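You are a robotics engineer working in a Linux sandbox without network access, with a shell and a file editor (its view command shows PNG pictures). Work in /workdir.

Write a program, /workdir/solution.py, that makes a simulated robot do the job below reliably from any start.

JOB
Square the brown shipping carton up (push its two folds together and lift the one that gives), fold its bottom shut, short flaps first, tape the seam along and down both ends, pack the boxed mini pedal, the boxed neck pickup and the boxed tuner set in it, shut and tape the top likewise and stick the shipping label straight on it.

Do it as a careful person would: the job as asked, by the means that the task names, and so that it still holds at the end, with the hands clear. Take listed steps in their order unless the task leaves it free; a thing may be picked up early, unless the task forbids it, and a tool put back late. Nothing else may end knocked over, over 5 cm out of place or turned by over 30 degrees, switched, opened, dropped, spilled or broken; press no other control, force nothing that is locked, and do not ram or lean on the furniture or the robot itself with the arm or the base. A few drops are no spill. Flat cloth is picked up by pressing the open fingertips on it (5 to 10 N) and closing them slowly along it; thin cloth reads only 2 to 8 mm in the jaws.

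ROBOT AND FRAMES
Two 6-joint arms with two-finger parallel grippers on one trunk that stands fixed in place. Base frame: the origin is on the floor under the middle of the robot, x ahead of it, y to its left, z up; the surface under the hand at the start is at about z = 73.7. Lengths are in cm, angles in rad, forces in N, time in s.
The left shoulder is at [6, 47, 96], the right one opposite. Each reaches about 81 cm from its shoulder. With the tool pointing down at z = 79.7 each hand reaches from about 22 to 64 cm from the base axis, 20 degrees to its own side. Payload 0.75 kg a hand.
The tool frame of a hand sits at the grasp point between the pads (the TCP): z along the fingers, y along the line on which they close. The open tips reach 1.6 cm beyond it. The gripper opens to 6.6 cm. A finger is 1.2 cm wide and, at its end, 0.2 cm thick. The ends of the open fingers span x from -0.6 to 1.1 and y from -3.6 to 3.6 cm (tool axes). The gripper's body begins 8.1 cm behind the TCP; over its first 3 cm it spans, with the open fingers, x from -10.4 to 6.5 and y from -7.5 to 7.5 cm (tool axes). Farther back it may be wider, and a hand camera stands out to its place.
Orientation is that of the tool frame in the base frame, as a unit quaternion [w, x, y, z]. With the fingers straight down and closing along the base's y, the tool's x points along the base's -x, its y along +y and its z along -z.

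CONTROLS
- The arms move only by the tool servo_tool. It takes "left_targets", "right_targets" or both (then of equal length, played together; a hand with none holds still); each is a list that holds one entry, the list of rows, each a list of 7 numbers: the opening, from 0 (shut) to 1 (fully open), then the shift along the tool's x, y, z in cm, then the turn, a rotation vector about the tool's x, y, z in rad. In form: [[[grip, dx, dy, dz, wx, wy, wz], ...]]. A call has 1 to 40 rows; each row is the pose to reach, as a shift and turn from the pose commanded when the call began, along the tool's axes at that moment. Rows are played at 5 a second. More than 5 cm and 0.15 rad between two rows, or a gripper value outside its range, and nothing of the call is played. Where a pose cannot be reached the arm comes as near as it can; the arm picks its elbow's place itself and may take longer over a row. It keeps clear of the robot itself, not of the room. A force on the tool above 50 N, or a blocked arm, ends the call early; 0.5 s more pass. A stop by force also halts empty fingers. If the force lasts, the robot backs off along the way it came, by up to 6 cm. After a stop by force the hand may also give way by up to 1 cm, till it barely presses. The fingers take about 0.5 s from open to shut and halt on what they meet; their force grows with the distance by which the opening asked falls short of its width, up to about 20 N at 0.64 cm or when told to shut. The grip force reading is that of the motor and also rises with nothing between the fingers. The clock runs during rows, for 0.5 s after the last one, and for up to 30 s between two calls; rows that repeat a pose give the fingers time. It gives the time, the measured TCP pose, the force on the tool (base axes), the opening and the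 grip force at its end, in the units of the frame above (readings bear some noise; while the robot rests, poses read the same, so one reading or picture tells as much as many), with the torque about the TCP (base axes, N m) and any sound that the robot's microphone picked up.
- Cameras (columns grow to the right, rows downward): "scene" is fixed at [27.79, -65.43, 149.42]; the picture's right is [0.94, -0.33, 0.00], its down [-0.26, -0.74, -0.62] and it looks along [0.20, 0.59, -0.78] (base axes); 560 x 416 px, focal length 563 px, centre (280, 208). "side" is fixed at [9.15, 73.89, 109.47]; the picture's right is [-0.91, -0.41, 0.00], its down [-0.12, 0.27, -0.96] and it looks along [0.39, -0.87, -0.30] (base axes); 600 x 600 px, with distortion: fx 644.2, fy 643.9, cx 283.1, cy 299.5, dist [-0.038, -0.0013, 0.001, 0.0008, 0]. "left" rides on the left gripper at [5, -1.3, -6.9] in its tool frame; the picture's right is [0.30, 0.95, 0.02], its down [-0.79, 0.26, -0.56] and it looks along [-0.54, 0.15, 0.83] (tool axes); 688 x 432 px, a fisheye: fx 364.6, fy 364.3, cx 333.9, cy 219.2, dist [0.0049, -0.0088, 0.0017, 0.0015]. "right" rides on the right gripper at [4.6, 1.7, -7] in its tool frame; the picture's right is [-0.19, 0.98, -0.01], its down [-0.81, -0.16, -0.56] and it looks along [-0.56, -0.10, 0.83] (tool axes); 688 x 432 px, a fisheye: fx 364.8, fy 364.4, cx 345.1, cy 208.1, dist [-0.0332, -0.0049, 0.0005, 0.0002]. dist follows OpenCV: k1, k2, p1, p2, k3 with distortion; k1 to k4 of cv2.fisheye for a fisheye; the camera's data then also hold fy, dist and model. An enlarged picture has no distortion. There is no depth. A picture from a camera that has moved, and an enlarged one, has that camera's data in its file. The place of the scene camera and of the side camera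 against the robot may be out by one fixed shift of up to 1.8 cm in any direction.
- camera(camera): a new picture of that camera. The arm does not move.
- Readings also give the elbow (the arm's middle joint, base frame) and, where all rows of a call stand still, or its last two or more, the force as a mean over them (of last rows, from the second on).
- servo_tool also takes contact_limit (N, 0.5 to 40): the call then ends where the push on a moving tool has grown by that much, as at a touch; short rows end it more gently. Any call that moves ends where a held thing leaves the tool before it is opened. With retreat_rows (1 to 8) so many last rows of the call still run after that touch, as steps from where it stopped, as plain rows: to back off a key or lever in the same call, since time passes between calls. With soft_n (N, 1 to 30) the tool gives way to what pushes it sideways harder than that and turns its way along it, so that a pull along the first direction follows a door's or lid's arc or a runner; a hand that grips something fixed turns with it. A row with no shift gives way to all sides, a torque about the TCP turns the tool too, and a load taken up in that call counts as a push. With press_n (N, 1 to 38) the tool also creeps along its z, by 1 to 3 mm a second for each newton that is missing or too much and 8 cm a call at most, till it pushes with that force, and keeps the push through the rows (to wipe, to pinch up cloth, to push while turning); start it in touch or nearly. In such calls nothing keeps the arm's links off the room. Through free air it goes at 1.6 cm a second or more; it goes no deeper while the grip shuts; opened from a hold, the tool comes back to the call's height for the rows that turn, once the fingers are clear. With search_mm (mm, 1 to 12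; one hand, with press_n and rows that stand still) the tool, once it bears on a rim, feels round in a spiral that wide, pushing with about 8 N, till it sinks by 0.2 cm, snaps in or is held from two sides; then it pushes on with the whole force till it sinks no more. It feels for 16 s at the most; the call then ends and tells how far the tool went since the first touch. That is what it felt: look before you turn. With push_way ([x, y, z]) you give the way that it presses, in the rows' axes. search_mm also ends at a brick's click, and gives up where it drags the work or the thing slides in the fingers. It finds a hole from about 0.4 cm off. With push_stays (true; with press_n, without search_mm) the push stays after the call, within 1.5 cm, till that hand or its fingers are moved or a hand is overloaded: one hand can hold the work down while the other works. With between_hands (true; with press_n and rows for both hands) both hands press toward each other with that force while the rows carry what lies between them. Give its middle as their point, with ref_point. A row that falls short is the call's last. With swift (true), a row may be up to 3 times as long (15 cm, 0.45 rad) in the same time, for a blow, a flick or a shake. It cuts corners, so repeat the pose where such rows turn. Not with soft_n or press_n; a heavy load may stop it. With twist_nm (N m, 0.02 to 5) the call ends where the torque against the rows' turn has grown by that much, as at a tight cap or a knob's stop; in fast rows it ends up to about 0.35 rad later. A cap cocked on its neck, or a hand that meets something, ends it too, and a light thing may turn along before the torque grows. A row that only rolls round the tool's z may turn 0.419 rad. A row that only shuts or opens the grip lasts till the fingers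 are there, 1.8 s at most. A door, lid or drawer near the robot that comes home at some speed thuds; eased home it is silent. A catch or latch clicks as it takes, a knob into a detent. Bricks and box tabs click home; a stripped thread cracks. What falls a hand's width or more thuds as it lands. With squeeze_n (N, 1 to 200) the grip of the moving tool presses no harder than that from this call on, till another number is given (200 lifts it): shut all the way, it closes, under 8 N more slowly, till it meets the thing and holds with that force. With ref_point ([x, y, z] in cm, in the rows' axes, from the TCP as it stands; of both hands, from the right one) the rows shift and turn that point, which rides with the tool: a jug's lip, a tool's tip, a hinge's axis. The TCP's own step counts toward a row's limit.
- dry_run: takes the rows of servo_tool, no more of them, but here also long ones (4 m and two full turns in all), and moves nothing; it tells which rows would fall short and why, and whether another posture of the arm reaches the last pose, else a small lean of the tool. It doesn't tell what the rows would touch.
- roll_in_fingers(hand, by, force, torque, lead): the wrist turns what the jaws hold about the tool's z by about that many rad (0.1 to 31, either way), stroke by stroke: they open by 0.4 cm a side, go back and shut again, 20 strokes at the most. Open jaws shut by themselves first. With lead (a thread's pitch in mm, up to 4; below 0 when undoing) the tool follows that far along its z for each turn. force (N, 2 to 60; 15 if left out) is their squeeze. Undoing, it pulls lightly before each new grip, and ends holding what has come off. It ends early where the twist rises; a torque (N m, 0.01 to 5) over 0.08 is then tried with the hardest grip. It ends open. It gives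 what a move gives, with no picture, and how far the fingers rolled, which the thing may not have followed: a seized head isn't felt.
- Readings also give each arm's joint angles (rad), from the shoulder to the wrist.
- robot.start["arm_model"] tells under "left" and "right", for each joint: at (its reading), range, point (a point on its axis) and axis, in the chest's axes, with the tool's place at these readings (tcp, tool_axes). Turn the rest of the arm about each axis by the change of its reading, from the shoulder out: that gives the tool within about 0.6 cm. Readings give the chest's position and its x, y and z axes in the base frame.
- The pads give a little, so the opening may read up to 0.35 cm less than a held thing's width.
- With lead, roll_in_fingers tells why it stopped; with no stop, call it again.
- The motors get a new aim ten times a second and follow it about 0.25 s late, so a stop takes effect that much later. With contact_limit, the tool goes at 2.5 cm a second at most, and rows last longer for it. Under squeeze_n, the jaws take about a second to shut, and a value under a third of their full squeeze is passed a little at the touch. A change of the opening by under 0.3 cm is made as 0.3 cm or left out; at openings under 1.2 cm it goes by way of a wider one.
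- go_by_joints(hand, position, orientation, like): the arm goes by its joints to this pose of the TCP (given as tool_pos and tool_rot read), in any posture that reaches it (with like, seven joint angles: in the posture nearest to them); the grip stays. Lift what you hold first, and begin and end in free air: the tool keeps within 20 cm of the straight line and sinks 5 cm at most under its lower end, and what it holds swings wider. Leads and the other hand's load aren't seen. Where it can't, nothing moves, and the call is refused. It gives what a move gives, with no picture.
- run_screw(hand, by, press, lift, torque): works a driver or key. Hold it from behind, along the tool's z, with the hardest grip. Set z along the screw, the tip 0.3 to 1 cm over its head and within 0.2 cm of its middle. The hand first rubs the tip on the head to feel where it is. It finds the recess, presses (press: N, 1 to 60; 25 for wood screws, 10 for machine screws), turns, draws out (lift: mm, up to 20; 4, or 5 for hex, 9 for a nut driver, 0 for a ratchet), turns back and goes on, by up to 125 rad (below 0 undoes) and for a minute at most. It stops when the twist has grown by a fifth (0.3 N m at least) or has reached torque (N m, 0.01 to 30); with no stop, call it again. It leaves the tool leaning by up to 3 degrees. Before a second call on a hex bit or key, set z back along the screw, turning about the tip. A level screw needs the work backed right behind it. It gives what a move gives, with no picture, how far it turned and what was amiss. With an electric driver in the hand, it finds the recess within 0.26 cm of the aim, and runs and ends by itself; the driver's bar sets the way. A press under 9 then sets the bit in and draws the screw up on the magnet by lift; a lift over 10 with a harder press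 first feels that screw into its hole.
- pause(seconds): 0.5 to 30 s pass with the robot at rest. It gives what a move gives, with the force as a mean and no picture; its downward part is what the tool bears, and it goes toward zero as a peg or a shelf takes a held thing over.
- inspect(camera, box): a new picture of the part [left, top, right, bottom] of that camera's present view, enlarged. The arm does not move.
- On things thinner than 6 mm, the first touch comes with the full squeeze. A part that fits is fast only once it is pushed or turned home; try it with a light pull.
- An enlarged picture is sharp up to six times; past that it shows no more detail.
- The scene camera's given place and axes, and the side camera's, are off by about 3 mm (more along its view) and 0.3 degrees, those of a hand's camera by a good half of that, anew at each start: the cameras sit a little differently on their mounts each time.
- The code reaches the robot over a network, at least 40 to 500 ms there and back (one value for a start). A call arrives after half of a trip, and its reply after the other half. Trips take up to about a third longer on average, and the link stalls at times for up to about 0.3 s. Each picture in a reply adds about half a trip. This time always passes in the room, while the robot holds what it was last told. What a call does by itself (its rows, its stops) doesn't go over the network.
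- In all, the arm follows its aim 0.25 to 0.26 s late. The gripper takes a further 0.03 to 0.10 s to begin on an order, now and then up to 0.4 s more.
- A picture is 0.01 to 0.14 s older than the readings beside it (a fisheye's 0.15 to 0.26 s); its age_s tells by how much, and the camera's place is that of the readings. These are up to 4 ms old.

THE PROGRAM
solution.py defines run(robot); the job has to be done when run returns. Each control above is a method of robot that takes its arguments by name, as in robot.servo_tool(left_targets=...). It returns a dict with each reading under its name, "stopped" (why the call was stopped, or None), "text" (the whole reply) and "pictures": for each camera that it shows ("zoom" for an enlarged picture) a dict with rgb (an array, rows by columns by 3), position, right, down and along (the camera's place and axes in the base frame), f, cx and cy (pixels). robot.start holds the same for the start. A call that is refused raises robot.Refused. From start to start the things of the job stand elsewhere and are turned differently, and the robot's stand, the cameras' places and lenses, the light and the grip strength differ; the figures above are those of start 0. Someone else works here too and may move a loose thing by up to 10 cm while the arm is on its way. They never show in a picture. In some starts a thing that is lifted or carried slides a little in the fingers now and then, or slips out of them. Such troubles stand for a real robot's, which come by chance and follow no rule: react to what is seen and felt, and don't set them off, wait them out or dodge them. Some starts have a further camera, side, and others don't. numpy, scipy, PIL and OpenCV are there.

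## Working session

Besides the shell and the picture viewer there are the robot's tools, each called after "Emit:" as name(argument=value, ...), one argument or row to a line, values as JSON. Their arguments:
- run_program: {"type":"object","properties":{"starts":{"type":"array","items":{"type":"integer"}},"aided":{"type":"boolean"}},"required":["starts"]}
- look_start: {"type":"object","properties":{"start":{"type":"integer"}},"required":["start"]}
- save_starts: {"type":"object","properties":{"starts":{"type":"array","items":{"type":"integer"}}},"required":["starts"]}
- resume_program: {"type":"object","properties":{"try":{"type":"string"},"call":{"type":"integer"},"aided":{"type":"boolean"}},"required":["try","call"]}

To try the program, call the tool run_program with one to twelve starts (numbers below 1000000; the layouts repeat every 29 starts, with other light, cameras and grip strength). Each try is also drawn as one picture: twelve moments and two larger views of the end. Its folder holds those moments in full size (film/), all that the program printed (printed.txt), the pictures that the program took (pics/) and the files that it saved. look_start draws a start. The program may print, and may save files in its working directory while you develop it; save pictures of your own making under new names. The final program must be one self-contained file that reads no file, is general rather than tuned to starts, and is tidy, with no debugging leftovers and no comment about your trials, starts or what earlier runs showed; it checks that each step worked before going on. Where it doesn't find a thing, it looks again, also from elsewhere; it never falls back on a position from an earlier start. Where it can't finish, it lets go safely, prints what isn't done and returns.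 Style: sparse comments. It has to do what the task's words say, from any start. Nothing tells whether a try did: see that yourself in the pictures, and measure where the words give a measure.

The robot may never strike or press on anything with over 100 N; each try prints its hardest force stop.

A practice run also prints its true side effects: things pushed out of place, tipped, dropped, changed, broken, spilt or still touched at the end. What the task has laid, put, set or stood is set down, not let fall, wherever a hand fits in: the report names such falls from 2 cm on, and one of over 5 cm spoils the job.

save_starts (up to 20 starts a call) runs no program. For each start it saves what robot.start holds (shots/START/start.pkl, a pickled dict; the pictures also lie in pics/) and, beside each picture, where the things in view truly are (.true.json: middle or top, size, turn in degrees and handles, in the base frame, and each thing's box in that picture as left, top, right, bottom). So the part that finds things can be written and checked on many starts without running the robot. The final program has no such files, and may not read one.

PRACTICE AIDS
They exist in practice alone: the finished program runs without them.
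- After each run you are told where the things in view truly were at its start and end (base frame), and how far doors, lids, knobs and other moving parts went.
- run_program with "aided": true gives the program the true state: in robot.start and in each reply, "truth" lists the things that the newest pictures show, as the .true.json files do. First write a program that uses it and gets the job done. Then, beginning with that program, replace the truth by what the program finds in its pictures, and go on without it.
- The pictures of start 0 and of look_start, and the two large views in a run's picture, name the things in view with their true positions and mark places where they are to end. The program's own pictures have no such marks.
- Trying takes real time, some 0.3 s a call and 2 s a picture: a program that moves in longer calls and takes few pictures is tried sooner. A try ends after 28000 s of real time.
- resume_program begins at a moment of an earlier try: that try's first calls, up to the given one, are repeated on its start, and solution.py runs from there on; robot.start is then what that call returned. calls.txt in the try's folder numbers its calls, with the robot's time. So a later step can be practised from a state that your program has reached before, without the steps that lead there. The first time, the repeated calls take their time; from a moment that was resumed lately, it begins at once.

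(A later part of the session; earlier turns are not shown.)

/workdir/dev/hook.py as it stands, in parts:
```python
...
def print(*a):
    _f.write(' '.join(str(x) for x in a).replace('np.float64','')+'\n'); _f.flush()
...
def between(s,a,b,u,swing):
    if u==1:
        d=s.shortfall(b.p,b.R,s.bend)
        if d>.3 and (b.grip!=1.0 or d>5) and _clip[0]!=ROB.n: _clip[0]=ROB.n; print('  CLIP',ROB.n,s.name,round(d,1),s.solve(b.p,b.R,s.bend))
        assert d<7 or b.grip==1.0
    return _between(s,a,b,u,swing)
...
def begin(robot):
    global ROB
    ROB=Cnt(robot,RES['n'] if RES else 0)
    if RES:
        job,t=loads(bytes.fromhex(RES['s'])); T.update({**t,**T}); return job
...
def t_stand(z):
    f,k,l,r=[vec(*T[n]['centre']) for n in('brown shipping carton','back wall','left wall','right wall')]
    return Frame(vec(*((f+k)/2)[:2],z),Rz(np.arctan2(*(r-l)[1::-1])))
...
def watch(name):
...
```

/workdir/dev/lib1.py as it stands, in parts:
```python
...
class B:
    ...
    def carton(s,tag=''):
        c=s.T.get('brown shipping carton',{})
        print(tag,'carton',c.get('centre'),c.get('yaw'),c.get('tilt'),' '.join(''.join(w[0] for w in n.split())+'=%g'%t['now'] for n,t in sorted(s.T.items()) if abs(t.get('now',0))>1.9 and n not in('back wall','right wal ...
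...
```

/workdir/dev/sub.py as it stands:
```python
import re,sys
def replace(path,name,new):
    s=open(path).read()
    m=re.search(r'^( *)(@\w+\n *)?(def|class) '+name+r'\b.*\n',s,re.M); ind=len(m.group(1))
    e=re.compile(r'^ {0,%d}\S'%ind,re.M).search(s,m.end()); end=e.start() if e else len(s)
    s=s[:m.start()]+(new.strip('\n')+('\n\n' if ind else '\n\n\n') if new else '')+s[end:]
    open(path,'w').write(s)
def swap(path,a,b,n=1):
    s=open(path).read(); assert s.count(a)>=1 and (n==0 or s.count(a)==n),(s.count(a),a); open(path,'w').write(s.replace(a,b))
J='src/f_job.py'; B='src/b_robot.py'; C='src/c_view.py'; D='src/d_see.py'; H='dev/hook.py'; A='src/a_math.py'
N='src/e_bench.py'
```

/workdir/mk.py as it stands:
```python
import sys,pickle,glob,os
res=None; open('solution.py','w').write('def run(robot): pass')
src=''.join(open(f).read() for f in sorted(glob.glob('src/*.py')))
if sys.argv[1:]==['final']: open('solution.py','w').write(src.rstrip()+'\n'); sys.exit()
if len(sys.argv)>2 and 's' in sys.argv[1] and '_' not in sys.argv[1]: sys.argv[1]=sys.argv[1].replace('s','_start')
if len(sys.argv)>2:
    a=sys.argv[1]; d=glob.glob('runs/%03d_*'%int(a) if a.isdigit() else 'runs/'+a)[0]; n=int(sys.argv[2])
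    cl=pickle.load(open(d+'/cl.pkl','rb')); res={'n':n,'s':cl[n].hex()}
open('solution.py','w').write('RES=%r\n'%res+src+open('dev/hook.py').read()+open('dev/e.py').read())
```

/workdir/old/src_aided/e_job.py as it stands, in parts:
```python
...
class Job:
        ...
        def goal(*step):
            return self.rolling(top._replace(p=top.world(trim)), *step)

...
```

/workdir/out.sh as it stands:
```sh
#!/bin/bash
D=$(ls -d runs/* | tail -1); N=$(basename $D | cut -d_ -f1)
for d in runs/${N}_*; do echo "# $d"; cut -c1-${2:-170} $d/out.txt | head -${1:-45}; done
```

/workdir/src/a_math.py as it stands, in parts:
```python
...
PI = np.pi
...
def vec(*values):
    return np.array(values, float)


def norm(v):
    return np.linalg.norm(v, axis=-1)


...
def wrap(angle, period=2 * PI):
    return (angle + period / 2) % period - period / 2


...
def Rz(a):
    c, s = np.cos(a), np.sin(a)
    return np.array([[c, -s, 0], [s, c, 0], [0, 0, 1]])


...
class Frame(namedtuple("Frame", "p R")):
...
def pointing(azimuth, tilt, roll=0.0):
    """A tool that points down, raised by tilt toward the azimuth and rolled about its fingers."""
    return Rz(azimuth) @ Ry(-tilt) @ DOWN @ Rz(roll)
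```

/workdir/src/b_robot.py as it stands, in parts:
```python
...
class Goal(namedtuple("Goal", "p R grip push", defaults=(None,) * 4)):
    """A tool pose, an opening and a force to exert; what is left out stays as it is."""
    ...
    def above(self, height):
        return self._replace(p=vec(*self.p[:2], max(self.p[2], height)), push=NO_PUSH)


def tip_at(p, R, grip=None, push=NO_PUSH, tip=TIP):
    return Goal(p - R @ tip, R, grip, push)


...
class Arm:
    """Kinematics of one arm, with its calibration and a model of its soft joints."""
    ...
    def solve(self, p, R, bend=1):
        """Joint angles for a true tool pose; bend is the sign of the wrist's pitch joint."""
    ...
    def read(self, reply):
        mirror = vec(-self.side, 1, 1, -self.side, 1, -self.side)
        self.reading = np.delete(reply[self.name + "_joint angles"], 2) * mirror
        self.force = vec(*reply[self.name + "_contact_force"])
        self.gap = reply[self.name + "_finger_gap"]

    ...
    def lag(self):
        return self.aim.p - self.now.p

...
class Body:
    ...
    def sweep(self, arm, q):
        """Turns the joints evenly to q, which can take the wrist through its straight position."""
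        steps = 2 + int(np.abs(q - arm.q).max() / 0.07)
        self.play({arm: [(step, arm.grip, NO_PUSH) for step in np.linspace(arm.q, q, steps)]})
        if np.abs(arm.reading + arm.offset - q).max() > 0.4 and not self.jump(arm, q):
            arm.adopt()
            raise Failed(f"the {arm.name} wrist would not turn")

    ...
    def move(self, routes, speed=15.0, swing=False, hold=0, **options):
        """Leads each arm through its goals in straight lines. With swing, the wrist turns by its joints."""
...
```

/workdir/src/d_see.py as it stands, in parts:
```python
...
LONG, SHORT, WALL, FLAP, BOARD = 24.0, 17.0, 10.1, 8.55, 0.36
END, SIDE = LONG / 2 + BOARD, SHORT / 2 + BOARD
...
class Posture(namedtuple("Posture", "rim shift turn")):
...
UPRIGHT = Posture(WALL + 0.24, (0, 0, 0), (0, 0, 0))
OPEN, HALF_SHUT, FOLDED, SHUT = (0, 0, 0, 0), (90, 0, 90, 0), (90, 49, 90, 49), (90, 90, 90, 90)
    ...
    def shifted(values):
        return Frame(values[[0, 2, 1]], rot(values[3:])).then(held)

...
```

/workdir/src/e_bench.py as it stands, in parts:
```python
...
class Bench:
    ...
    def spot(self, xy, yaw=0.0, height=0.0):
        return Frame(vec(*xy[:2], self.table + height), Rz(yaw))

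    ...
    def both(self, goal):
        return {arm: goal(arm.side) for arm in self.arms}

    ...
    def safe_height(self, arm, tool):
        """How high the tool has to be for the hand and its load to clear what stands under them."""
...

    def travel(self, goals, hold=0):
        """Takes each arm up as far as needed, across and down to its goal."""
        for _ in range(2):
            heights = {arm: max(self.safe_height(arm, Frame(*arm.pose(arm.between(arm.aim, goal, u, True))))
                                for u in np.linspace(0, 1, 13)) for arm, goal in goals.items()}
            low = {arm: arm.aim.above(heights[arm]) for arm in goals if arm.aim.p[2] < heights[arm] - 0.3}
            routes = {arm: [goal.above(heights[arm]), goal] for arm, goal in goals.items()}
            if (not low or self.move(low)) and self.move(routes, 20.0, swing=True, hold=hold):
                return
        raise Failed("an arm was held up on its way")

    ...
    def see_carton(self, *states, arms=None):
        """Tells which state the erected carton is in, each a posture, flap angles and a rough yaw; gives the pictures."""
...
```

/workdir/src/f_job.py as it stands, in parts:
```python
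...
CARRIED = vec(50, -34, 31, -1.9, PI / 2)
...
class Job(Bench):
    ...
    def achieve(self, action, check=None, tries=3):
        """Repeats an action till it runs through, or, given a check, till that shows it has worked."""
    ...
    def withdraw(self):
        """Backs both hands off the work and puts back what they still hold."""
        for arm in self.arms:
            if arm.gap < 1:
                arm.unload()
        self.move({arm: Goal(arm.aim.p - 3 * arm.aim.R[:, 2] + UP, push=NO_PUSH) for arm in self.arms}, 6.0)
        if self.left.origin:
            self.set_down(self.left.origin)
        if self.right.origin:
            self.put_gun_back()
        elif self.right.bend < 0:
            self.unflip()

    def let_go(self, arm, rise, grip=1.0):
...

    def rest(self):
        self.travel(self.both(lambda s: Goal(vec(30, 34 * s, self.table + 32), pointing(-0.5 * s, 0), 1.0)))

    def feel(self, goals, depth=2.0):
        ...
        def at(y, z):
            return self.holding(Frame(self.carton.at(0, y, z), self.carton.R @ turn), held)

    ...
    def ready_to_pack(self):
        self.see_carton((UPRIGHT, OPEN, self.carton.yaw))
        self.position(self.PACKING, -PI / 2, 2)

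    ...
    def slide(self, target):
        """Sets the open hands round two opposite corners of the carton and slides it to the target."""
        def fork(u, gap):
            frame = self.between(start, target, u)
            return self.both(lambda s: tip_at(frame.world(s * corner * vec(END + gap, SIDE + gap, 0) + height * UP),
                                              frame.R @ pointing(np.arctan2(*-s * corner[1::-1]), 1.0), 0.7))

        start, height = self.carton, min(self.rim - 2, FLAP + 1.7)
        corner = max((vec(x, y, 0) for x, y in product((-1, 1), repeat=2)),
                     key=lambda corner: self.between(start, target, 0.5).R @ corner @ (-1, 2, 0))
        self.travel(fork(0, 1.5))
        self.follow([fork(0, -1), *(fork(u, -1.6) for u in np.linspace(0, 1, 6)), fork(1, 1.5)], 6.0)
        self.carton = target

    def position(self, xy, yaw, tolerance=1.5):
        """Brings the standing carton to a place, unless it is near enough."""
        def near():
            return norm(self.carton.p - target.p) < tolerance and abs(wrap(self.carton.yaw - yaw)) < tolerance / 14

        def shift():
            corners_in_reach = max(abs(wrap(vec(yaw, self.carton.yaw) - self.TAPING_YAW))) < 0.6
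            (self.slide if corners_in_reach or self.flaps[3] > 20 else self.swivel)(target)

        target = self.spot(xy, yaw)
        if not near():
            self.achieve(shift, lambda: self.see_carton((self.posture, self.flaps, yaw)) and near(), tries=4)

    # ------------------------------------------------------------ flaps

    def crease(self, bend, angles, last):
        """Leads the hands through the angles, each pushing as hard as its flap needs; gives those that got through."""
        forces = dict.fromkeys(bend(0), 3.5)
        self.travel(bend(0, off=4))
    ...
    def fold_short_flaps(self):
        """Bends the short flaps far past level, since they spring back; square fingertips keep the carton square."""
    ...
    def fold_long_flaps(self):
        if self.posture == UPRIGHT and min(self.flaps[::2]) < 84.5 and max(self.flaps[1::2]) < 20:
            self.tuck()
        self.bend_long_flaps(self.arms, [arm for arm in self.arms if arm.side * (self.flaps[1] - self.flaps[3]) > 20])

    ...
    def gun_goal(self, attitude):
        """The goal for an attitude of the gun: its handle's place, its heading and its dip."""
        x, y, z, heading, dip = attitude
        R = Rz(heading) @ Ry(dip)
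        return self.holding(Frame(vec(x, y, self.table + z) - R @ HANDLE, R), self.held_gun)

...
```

```bash
cd /workdir && cat > /tmp/p.py <<'E'
exec(open('dev/sub.py').read())
swap(J,"corner[1::-1]), 1.0), 0.7))","corner[1::-1]), 0.6), 0.7))")
swap(J,"min(self.rim - 2, FLAP + 1.7)","min(self.rim - 1.7, FLAP + 1.7)")
swap(J,"fork(u, -1.6)","fork(u, -1.9)")
replace(J,'position','''    def position(self, xy, yaw, tolerance=1.5):
        """Brings the standing carton near a place; it trails the hands, so they aim a little beyond."""
        def miss():
            return max(norm(self.carton.p - target.p), 14 * abs(wrap(self.carton.yaw - yaw)))

        def shift():
            corners_in_reach = self.posture == UPRIGHT and max(abs(wrap(vec(yaw, self.carton.yaw) - self.TAPING_YAW))) < 0.6
            aim = self.between(self.carton, target, 1 + 0.5 / miss())
            (self.slide if corners_in_reach or self.flaps[3] > 20 else self.swivel)(aim)

        def near():
            self.see_carton((self.posture, self.flaps, yaw))
            return miss() < tolerance + leeway.pop()

        target, leeway = self.spot(xy, yaw), [1.2, 0.6, 0.3, 0]
        if miss() > tolerance:
            self.achieve(shift, near, len(leeway))
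''')
E
python3 /tmp/p.py; grep -h mark runs/122_start14/out.txt runs/122_start3/out.txt; cat > dev/e.py <<'E'
@watch('slide')
def _(j,t): c=t_stand(0); return c.p[:2].round(1),round(wrap(c.yaw,PI),2),*[a.lag.round(1) for a in j.arms],*[a.q[3:5].round(1) for a in j.arms]
def run(robot):
    j=begin(robot); j.flaps=FOLDED
    try:
        for d,a in (((0,0),0),((-4,3),.4),((0,0),0),((5,-3),-.4),((0,0),0),((1.6,0),0)):
            print('to',j.HOME+d,j.TAPING_YAW+a); j.position(j.HOME+d,j.TAPING_YAW+a)
    except Exception: print(traceback.format_exc()[-420:])
E
python3 mk.py 133s48 338
```

```text
== mark finding the things 27 t 33.8
== mark making room 56 t 129.4
== mark squaring the carton up 112 t 262.8
== mark folding the bottom shut 163 t 373.8
== mark taping the bottom 246 t 568.9
== mark turning the carton over 271 t 638.6
== mark packing the three boxes 375 t 872.2
== mark folding the top shut 436 t 1009.7
== mark taping the top 528 t 1220.2
== mark sticking the label on 560 t 1297.8
== mark finding the things 27 t 31.9
== mark making room 41 t 93.8
== mark squaring the carton up 90 t 199.9
== mark folding the bottom shut 140 t 304.4
== mark taping the bottom 223 t 498.7
== mark turning the carton over 248 t 566.4
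== mark packing the three boxes 352 t 792.4
== mark folding the top shut 403 t 900.6
== mark taping the top 488 t 1091.5
== mark sticking the label on 519 t 1166.1
```

Emit:
resume_program(
  try="133_start48",
  call=338,
  aided=true,
)

```text
start 48: the program ran to its end; ended at 681 s after 55 calls; force stops 0; side effects: none; picture: runs/138_start48/film.png
truly, at the start (base frame, cm): brown shipping carton middle [45.7, -3.4, 73.9], turned -83.0 degrees; boxed mini pedal middle [49.0, 23.1, 75.8], turned 107.0 degrees; brown shipping carton inside top [41.3, -3.9, 82.5], turned -83.0 degrees; boxed neck pickup middle [38.2, 17.3, 75.5], turned 72.0 degrees; boxed tuner set middle [62.6, 8.5, 75.6], turned -95.0 degrees; shipping label middle [59.7, 23.0, 81.2], turned -83.0 degrees; brown shipping carton front bottom flap middle [36.4, -4.5, 73.9], turned to 0.0 degrees (shut 90.0, open 0.0); brown shipping carton left bottom flap middle [36.4, -1.0, 74.5], turned to 0.0 degrees (shut 90.0, open 0.0); brown shipping carton back bottom flap middle [38.4, -21.4, 74.8], turned to 0.0 degrees (shut 90.0, open 0.0); brown shipping carton left wall middle [45.3, 0.1, 74.5], turned to 2.0 degrees (shut 90.0, open 0.0); brown shipping carton right bottom flap middle [39.2, -24.8, 74.2], turned to -0.0 degrees (shut 90.0, open 0.0); brown shipping carton back wall middle [47.8, -20.3, 74.8], turned to 178.0 degrees (shut 90.0, open 0.0); brown shipping carton right wall middle [48.2, -23.8, 74.2], turned to 2.0 degrees (shut 90.0, open 0.0); brown shipping carton left top flap middle [54.2, 1.2, 74.5], turned to 0.0 degrees (shut 90.0, open 0.0); brown shipping carton front top flap middle [55.1, -2.3, 73.9], turned to 0.0 degrees (shut 90.0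, open 0.0); brown shipping carton back top flap middle [57.1, -19.1, 74.8], turned to 0.0 degrees (shut 90.0, open 0.0)
truly, at the end (base frame, cm): brown shipping carton middle [39.8, -14.2, 87.3], turned -22.0 degrees; boxed mini pedal middle [45.2, 26.1, 75.8], turned 129.0 degrees; brown shipping carton inside top [43.1, -6.2, 91.8], turned -22.0 degrees; boxed neck pickup middle [36.2, 24.0, 75.5], turned -64.0 degrees; boxed tuner set middle [62.6, 8.5, 75.6], turned -95.0 degrees; shipping label middle [59.7, 23.0, 81.2], turned -83.0 degrees; brown shipping carton front bottom flap middle [41.4, -10.2, 92.4], turned to 90.1 degrees (shut 90.0, open 0.0); brown shipping carton back bottom flap middle [45.3, -2.4, 92.4], turned to 90.2 degrees (shut 90.0, open 0.0); brown shipping carton left bottom flap middle [36.1, -3.5, 92.0], turned to 90.0 degrees (shut 90.0, open 0.0); brown shipping carton back wall middle [47.0, 1.6, 87.3], turned to 92.3 degrees (shut 90.0, open 0.0); brown shipping carton left wall middle [32.1, -1.7, 87.3], turned to 87.7 degrees (shut 90.0, open 0.0); brown shipping carton right bottom flap middle [50.7, -9.2, 92.0], turned to 90.0 degrees (shut 90.0, open 0.0); brown shipping carton right wall middle [54.7, -10.9, 87.3], turned to 87.7 degrees (shut 90.0, open 0.0); brown shipping carton front top flap middle [39.8, -14.2, 77.9], turned to 0.2 degrees (shut 90.0, open 0.0); power plug middle [42.9, 38.5, 74.2], turned -83.0 degrees; red tape gun middle [55.0, -45.2, 76.6], turned 40.0 degrees
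truly, parts that move: brown shipping carton front bottom flap turns from 90 (shut) to 0 (open) degrees: 0 at the start, 0 to 90.2 on the way, 90.1 at the end; brown shipping carton left bottom flap turns from 90 (shut) to 0 (open) degrees: 0 at the start, 0 to 90 on the way, 90 at the end; brown shipping carton back bottom flap turns from 90 (shut) to 0 (open) degrees: 0 at the start, 0 to 90.3 on the way, 90.2 at the end; brown shipping carton left wall turns from 90 (shut) to 0 (open) degrees: 2 at the start, 2 to 87.8 on the way, 87.7 at the end; brown shipping carton right bottom flap turns from 90 (shut) to 0 (open) degrees: -0 at the start, -0 to 90 on the way, 90 at the end; brown shipping carton back wall turns from 90 (shut) to 0 (open) degrees: 178 at the start, 92.2 to 178 on the way, 92.3 at the end; brown shipping carton right wall turns from 90 (shut) to 0 (open) degrees: 2 at the start, 2 to 87.8 on the way, 87.7 at the end; brown shipping carton left top flap turns from 90 (shut) to 0 (open) degrees: 0 at the start, 0 to 0 on the way, 0 at the end
```

```bash
cd /workdir && ./out.sh 70 200
```

```text
# runs/138_start48
to [41. -6.] -0.42
 w slide 339 [42.7 -7.2] -0.19 [-0.   0.1 -0.1] [-0.2  0.1  0.1] [0.2 1. ] [0.8 1.9]
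  CLIP 339 right 0.6 [ 0.31  0.95  0.31  0.63  1.99 -1.63]
 w slide 340 [42.7 -7.2] -0.19 [-0.4 -0.1  0. ] [ 0.1  0.2 -0.1] [0.3 0.2] [0.6 1.5]
 w slide 341 [41.  -6.1] -0.43 [-0.2  0.1  0.1] [0.2 0.1 0.4] [-0.8  0.3] [0.7 1.2]
 see inv 348 [0.26] [40.8 -6. ] -0.42 [ 85. 100.  88.  98.] 2.0 ([90, 90, 90, 90], '[-0.2  0.1  0. ] 0.2')
to [37. -3.] -0.019999999999999962
 w slide 349 [41.  -6.1] -0.43 [0.1 0.2 0.1] [-0.1  0.1 -0.3] [-0.8  0.3] [0.7 1.2]
 w slide 350 [37.  -2.9] 0.02 [-0.1 -0.1  0.1] [-0.1  0.1 -0.3] [1.  0.4] [0.6 1.7]
  CLIP 350 right 1.1 [ 0.45  1.02  0.31  0.61  1.96 -1.72]
 see inv 357 [0.33] [36.8 -2.8] 0.03 [ 87.  99.  87. 111.] 2.1 ([90, 90, 90, 90], '[-0.2  0.1  0. ] 0.1')
to [41. -6.] -0.42
  CLIP 357 right 1.0 [ 0.45  1.05  0.31  0.6   1.95 -1.75]
 w slide 358 [37.  -2.9] 0.02 [ 0.2  0.1 -0. ] [-0.1  0.  -0.3] [1.  0.4] [0.6 1.7]
 w slide 359 [41.5 -6.5] -0.41 [-0.   0.1  0.2] [-0.1  0.1  0.2] [-0.8  0.3] [0.7 1.2]
 see inv 366 [0.28] [41.4 -6.4] -0.41 [ 85. 100.  88.  97.] 2.0 ([90, 90, 90, 90], '[-0.1  0.1  0. ] 0.3')
to [46. -9.] -0.8200000000000001
 w slide 367 [41.5 -6.5] -0.41 [-0.  -0.1  0.1] [-0.1  0.1 -0.1] [-0.7  0.3] [0.6 1.2]
 w slide 368 [46.6 -9.2] -0.83 [ 0.1 -0.   0.3] [ 0.1 -0.1  0.2] [-0.7  0.8] [0.8 0.9]
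 see inv 375 [0.23] [46.5 -9.2] -0.83 [ 85. 106.  88.  99.] 1.8 ([90, 90, 90, 90], '[-0.1 -0.   0. ] 0.0')
to [41. -6.] -0.42
 w slide 376 [46.6 -9.2] -0.83 [-0.  -0.1 -0.2] [0.1 0.  0. ] [-0.7  0.8] [0.8 0.9]
 w slide 377 [41. -6.] -0.38 [-0.   0.1  0.1] [-0.2  0.  -0.3] [-0.7  0.2] [0.6 1.2]
 see inv 384 [0.26] [40.8 -5.9] -0.37 [ 85. 100.  88.  98.] 1.8 ([90, 90, 90, 90], '[-0.2  0.1  0. ] 0.3')
to [42.6 -6. ] -0.42
 w slide 385 [41. -6.] -0.38 [-0.   0.3  0.2] [ 0.1 -0.  -0.2] [-0.6  0.2] [0.6 1.2]
 w slide 386 [43.4 -6.3] -0.39 [-0.   0.1  0.2] [-0.1 -0.  -0.2] [-0.8  0.3] [0.6 1.2]
 see inv 393 [0.26] [43.2 -6.2] -0.39 [85. 98. 88. 97.] 1.9 ([90, 90, 90, 90], '[-0.2  0.1  0. ] 0.0')
```

```bash
cd /workdir && cat > /tmp/a.py <<'E'
exec(open('dev/env.py').read())
L=Arm('left')
for tilt in (.6,.5,.4):
  print(tilt)
  for xy in ((41,-6),(38,-3),(35,0),(32,-6),(41,4)):
    print(xy,*[L.solve(*tip_at(Frame(vec(*xy,74),Rz(yaw)).at(-END-g,SIDE+g,8.6),Rz(yaw)@pointing(-PI/4,tilt)).frame)[3:5].round(1) for yaw in(-.8,-.42,0) for g in (1.5,-1.9)])
E
python3 /tmp/a.py
```

```text
0.6
(41, -6) [-0.9  0.7] [-0.8  0.6] [-0.9  0.2] [-0.6  0.3] [0.9 0.3] [0.7 0.3]
(38, -3) [-0.9  0.6] [-0.9  0.6] [-1.1  0.2] [-0.8  0.2] [1.1 0.3] [0.9 0.3]
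(35, 0) [-1.   0.6] [-1.   0.6] [-1.4  0.2] [-1.1  0.2] [1.2 0.3] [1.1 0.3]
(32, -6) [-1.   0.5] [-0.9  0.5] [-0.8  0.1] [-0.4  0.1] [1.  0.4] [0.9 0.4]
(41, 4) [-0.9  0.7] [-0.9  0.7] [-1.3  0.3] [-1.1  0.3] [1.4 0.2] [1.  0.2]
0.5
(41, -6) [-0.7  0.7] [-0.6  0.7] [-0.5  0.3] [-0.3  0.4] [0.5 0.4] [0.4 0.5]
(38, -3) [-0.7  0.6] [-0.7  0.6] [-0.5  0.3] [-0.4  0.3] [0.6 0.4] [0.5 0.4]
(35, 0) [-0.8  0.6] [-0.7  0.6] [-0.6  0.2] [-0.4  0.3] [0.8 0.4] [0.6 0.4]
(32, -6) [-0.7  0.5] [-0.7  0.5] [-0.2  0.2] [-0.1  0.3] [0.7 0.5] [0.6 0.5]
(41, 4) [-0.7  0.7] [-0.7  0.7] [-0.8  0.3] [-0.7  0.4] [0.6 0.2] [0.4 0.3]
0.4
(41, -6) [-0.5  0.7] [-0.4  0.8] [-0.3  0.5] [-0.2  0.6] [0.3 0.5] [0.2 0.6]
(38, -3) [-0.5  0.7] [-0.5  0.7] [-0.3  0.4] [-0.2  0.5] [0.4 0.5] [0.3 0.5]
(35, 0) [-0.6  0.6] [-0.5  0.6] [-0.3  0.4] [-0.2  0.4] [0.5 0.4] [0.4 0.5]
(32, -6) [-0.5  0.6] [-0.4  0.6] [-0.1  0.4] [-0.1  0.5] [0.4 0.5] [0.4 0.6]
(41, 4) [-0.6  0.7] [-0.5  0.7] [-0.5  0.4] [-0.4  0.5] [0.3 0.4] [0.2 0.4]
```

```bash
cd /workdir && cat > /tmp/p.py <<'E'
exec(open('dev/sub.py').read())
swap(J,"corner[1::-1]), 0.6), 0.7))","corner[1::-1]), 0.5), 0.7))")
E
python3 /tmp/p.py; cat > dev/e.py <<'E'
def run(robot):
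    j=begin(robot)
    try:
        j.fold_short_flaps(); j.see_carton((j.posture, HALF_SHUT, -PI / 2))
        for k in range(2):
            for d,a in (((0,0),0),((-4,3),.4),((0,0),0),((1.9,0),0),((0,0),0))[k:5-2*k]:
                print('to',j.HOME+d,round(j.TAPING_YAW+a,2)); j.position(j.HOME+d,j.TAPING_YAW+a)
            if not k: j.fold_long_flaps(); j.see_carton((j.posture, FOLDED, -.42))
    except Exception: print(traceback.format_exc()[-420:])
E
python3 mk.py 122s14 375
```

```text
(no output)
```

Emit:
resume_program(
  try="122_start14",
  call=375,
  aided=true,
)

```text
start 14: the program ran to its end; ended at 1148 s after 115 calls; force stops 1, the hardest at 50 N; side effects: none; picture: runs/139_start14/film.png
truly, at the start (base frame, cm): brown shipping carton middle [44.8, -11.0, 74.2], turned -71.0 degrees; boxed mini pedal middle [30.3, 27.1, 76.1], turned 102.0 degrees; brown shipping carton inside top [40.6, -12.4, 82.8], turned -71.0 degrees; boxed neck pickup middle [41.3, 17.6, 75.8], turned -89.0 degrees; boxed tuner set middle [31.8, 7.5, 75.9], turned -101.0 degrees; shipping label middle [51.9, 20.9, 81.5], turned -85.0 degrees; brown shipping carton left bottom flap middle [35.2, -10.5, 74.9], turned to 0.0 degrees (shut 90.0, open 0.0); brown shipping carton front bottom flap middle [35.9, -14.0, 74.2], turned to 0.0 degrees (shut 90.0, open 0.0); brown shipping carton left wall middle [43.7, -7.7, 74.9], turned to 2.0 degrees (shut 90.0, open 0.0); brown shipping carton back bottom flap middle [41.3, -30.1, 75.2], turned to 0.0 degrees (shut 90.0, open 0.0); label feeder middle [54.5, 21.2, 77.7], turned -85.0 degrees; brown shipping carton back wall middle [50.2, -27.1, 75.2], turned to 178.0 degrees (shut 90.0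, open 0.0); brown shipping carton left top flap middle [52.2, -4.8, 74.9], turned to 0.0 degrees (shut 90.0, open 0.0); brown shipping carton right bottom flap middle [42.8, -33.3, 74.5], turned to -0.0 degrees (shut 90.0, open 0.0); brown shipping carton front top flap middle [53.7, -8.0, 74.2], turned to 0.0 degrees (shut 90.0, open 0.0); power plug middle [38.9, 39.2, 74.6], turned -126.0 degrees
truly, at the end (base frame, cm): brown shipping carton middle [38.1, -14.6, 79.2], turned 155.0 degrees; boxed mini pedal middle [42.7, -3.9, 76.4], turned 65.0 degrees; boxed neck pickup middle [38.9, -11.9, 76.5], turned 155.0 degrees; boxed tuner set middle [42.5, -4.4, 80.4], turned 65.0 degrees; shipping label middle [51.9, 20.9, 81.5], turned -85.0 degrees; brown shipping carton front top flap middle [39.6, -11.5, 87.0], turned to 51.8 degrees (shut 90.0, open 0.0); brown shipping carton back top flap middle [43.4, -1.6, 87.1], turned to 50.3 degrees (shut 90.0, open 0.0); brown shipping carton right top flap middle [34.4, -3.2, 84.0], turned to 89.5 degrees (shut 90.0, open 0.0); label feeder middle [54.5, 21.2, 77.7], turned -85.0 degrees; brown shipping carton left top flap middle [48.6, -10.0, 84.0], turned to 88.9 degrees (shut 90.0, open 0.0); brown shipping carton back wall middle [44.8, 1.5, 79.2], turned to 92.2 degrees (shut 90.0, open 0.0); power plug middle [38.9, 39.2, 74.6], turned -126.0 degrees; brown shipping carton right wall middle [30.4, -1.5, 79.2], turned to 87.8 degrees (shut 90.0, open 0.0); red tape gun middle [51.3, -47.1, 76.9], turned -10.0 degrees; power lead middle [34.6, 40.9, 74.3]; power plug middle [47.4, 40.6, 74.6], turned -110.0 degrees
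truly, parts that move: brown shipping carton left bottom flap turns from 90 (shut) to 0 (open) degrees: 0 at the start, 0 to 90 on the way, 89.7 at the end; brown shipping carton front bottom flap turns from 90 (shut) to 0 (open) degrees: 0 at the start, 0 to 90.3 on the way, 90 at the end; brown shipping carton left wall turns from 90 (shut) to 0 (open) degrees: 2 at the start, 2 to 87.8 on the way, 87.8 at the end; brown shipping carton back bottom flap turns from 90 (shut) to 0 (open) degrees: 0 at the start, 0 to 90.3 on the way, 90 at the end; brown shipping carton back wall turns from 90 (shut) to 0 (open) degrees: 178 at the start, 92.2 to 178 on the way, 92.2 at the end; brown shipping carton left top flap turns from 90 (shut) to 0 (open) degrees: 0 at the start, 0 to 148.1 on the way, 88.9 at the end; brown shipping carton right bottom flap turns from 90 (shut) to 0 (open) degrees: -0 at the start, -0 to 90 on the way, 89.7 at the end; brown shipping carton front top flap turns from 90 (shut) to 0 (open) degrees: 0 at the start, -0.4 to 90.3 on the way, 51.8 at the end
```

```bash
cd /workdir && ./out.sh 70 200
```

```text
# runs/139_start14
 crease True [(4.0), (4.0)]
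 see up 396 [0.29] [38.2 -2.7] -1.56 [88. -0. 89.  2.] -1.8 ([89, 0, 90, 0], '[-0.3  0.   0. ] 0.0')
to [41. -6.] -0.42
 see up 408 [0.28] [42.8 -6.6] -0.53 [89.  1. 89.  1.] -2.4 ([88, 0, 90, 0], '[-0.2  0.1  0. ] 0.0')
 see up 417 [0.31] [41.3 -5.9] -0.44 [89.  3. 88.  1.] -2.6 ([88, 0, 90, 0], '[-0.2  0.2  0. ] -0.5')
to [37. -3.] -0.02
  CLIP 419 right 0.8 [ 0.48  1.01  0.31  0.51  1.95 -1.73]
 see up 426 [0.25] [37.5 -3. ] -0.02 [88.  2. 88. -0.] -2.3 ([88, 0, 90, 0], '[-0.2  0.   0. ] -0.2')
to [41. -6.] -0.42
 see up 435 [0.28] [41.2 -6.5] -0.41 [89.  3. 89.  3.] -2.5 ([88, 0, 90, 2], '[-0.2  0.1  0. ] -0.3')
to [42.9 -6. ] -0.42
 see up 444 [0.28] [43.3 -6.4] -0.39 [89.  2. 88.  3.] -2.4 ([88, 0, 90, 2], '[-0.2  0.1  0. ] -0.2')
to [41. -6.] -0.42
 see up 453 [0.29] [41.2 -6.2] -0.45 [88.  3. 88.  2.] -2.5 ([88, 0, 89, 1], '[-0.2  0.2  0. ] -0.3')
 crease True [(4.5), (4.5)]
 see up 472 [0.39] [41.2 -6.2] -0.45 [87. 49. 87. 52.] -2.6 ([89, 50, 90, 52], '[-0.2  0.1  0. ] 0.0')
to [37. -3.] -0.02
 see up 481 [0.4] [37.4 -3. ] -0.02 [87. 49. 87. 51.] -2.5 ([89, 50, 90, 52], '[-0.2  0.1  0. ] -0.4')
to [41. -6.] -0.42
 see up 490 [0.41] [41.3 -6.5] -0.43 [87. 49. 87. 52.] -2.2 ([89, 50, 90, 52], '[-0.2  0.1  0. ] -0.1')
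```

```bash
cd /workdir && cat > /tmp/p.py <<'E'
exec(open('dev/sub.py').read())
replace(J,'unflip','')
swap(J,"""        self.unflip()
        self.move({arm: [goal.shifted(2.7""","""        self.unflip(arm, self.gun_goal(CARRIED + (0, 0, self.rim - 7, 0, 0)))
        self.move({arm: [goal.shifted(2.7""")
swap(J,"""        elif self.right.bend < 0:
            self.unflip()
""","")
replace(J,'rest','''    def rest(self):
        self.travel(self.both(self.aside))
''')
swap(N,'''    def travel(self, goals, hold=0):
        """Takes each arm up as far as needed, across and down to its goal."""
        for _ in range(2):
''','''    def aside(self, side):
        return Goal(vec(30, 34 * side, self.table + 32), pointing(-0.5 * side, 0), 1.0)

    def unflip(self, arm, goal):
        """Takes a hand up and on to a goal, where its wrist is bent the usual way."""
        self.move({arm: arm.aim.above(self.safe_height(arm, arm.aim.frame))})
        self.body.sweep(arm, arm.solve(*goal.frame))

    def travel(self, goals, hold=0):
        """Takes each arm up as far as needed, across and down to its goal."""
        for _ in range(2):
            for arm in goals:
                if arm.bend < 0:
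                    self.unflip(arm, self.aside(arm.side))
''')
E
python3 /tmp/p.py; grep -n -B3 -A8 "def put_gun_back" src/f_job.py; echo 'run=go' > dev/e.py; python3 mk.py; df -h . | tail -1; du -sh runs
```

```text
615-        if self.held_gun.local(PAD)[2] > -1.3 or arm.ease(self.rolling(END + 2, 1.5, 0)) < -0.1:
616-            raise Failed("the tape gun has slid in the fingers")
617-
618:    def put_gun_back(self):
619-        arm = self.right
620-        self.unflip(arm, self.gun_goal(CARRIED + (0, 0, self.rim - 7, 0, 0)))
621-        self.move({arm: [goal.shifted(2.7 * UP) for goal in self.gun_route()[::-1]]}, 10.0)
622-        self.move({arm: Goal(*arm.origin.frame)}, 6.0)
623-        self.let_go(arm, 10, 0.8)
624-
625-    def gun_views(self, from_above=False):
626-        target = self.right.now.frame.then(self.held_gun).at(9, -3, 0)
/dev/vda        252G  8.8G   73G  11% /
7.2G	runs
```

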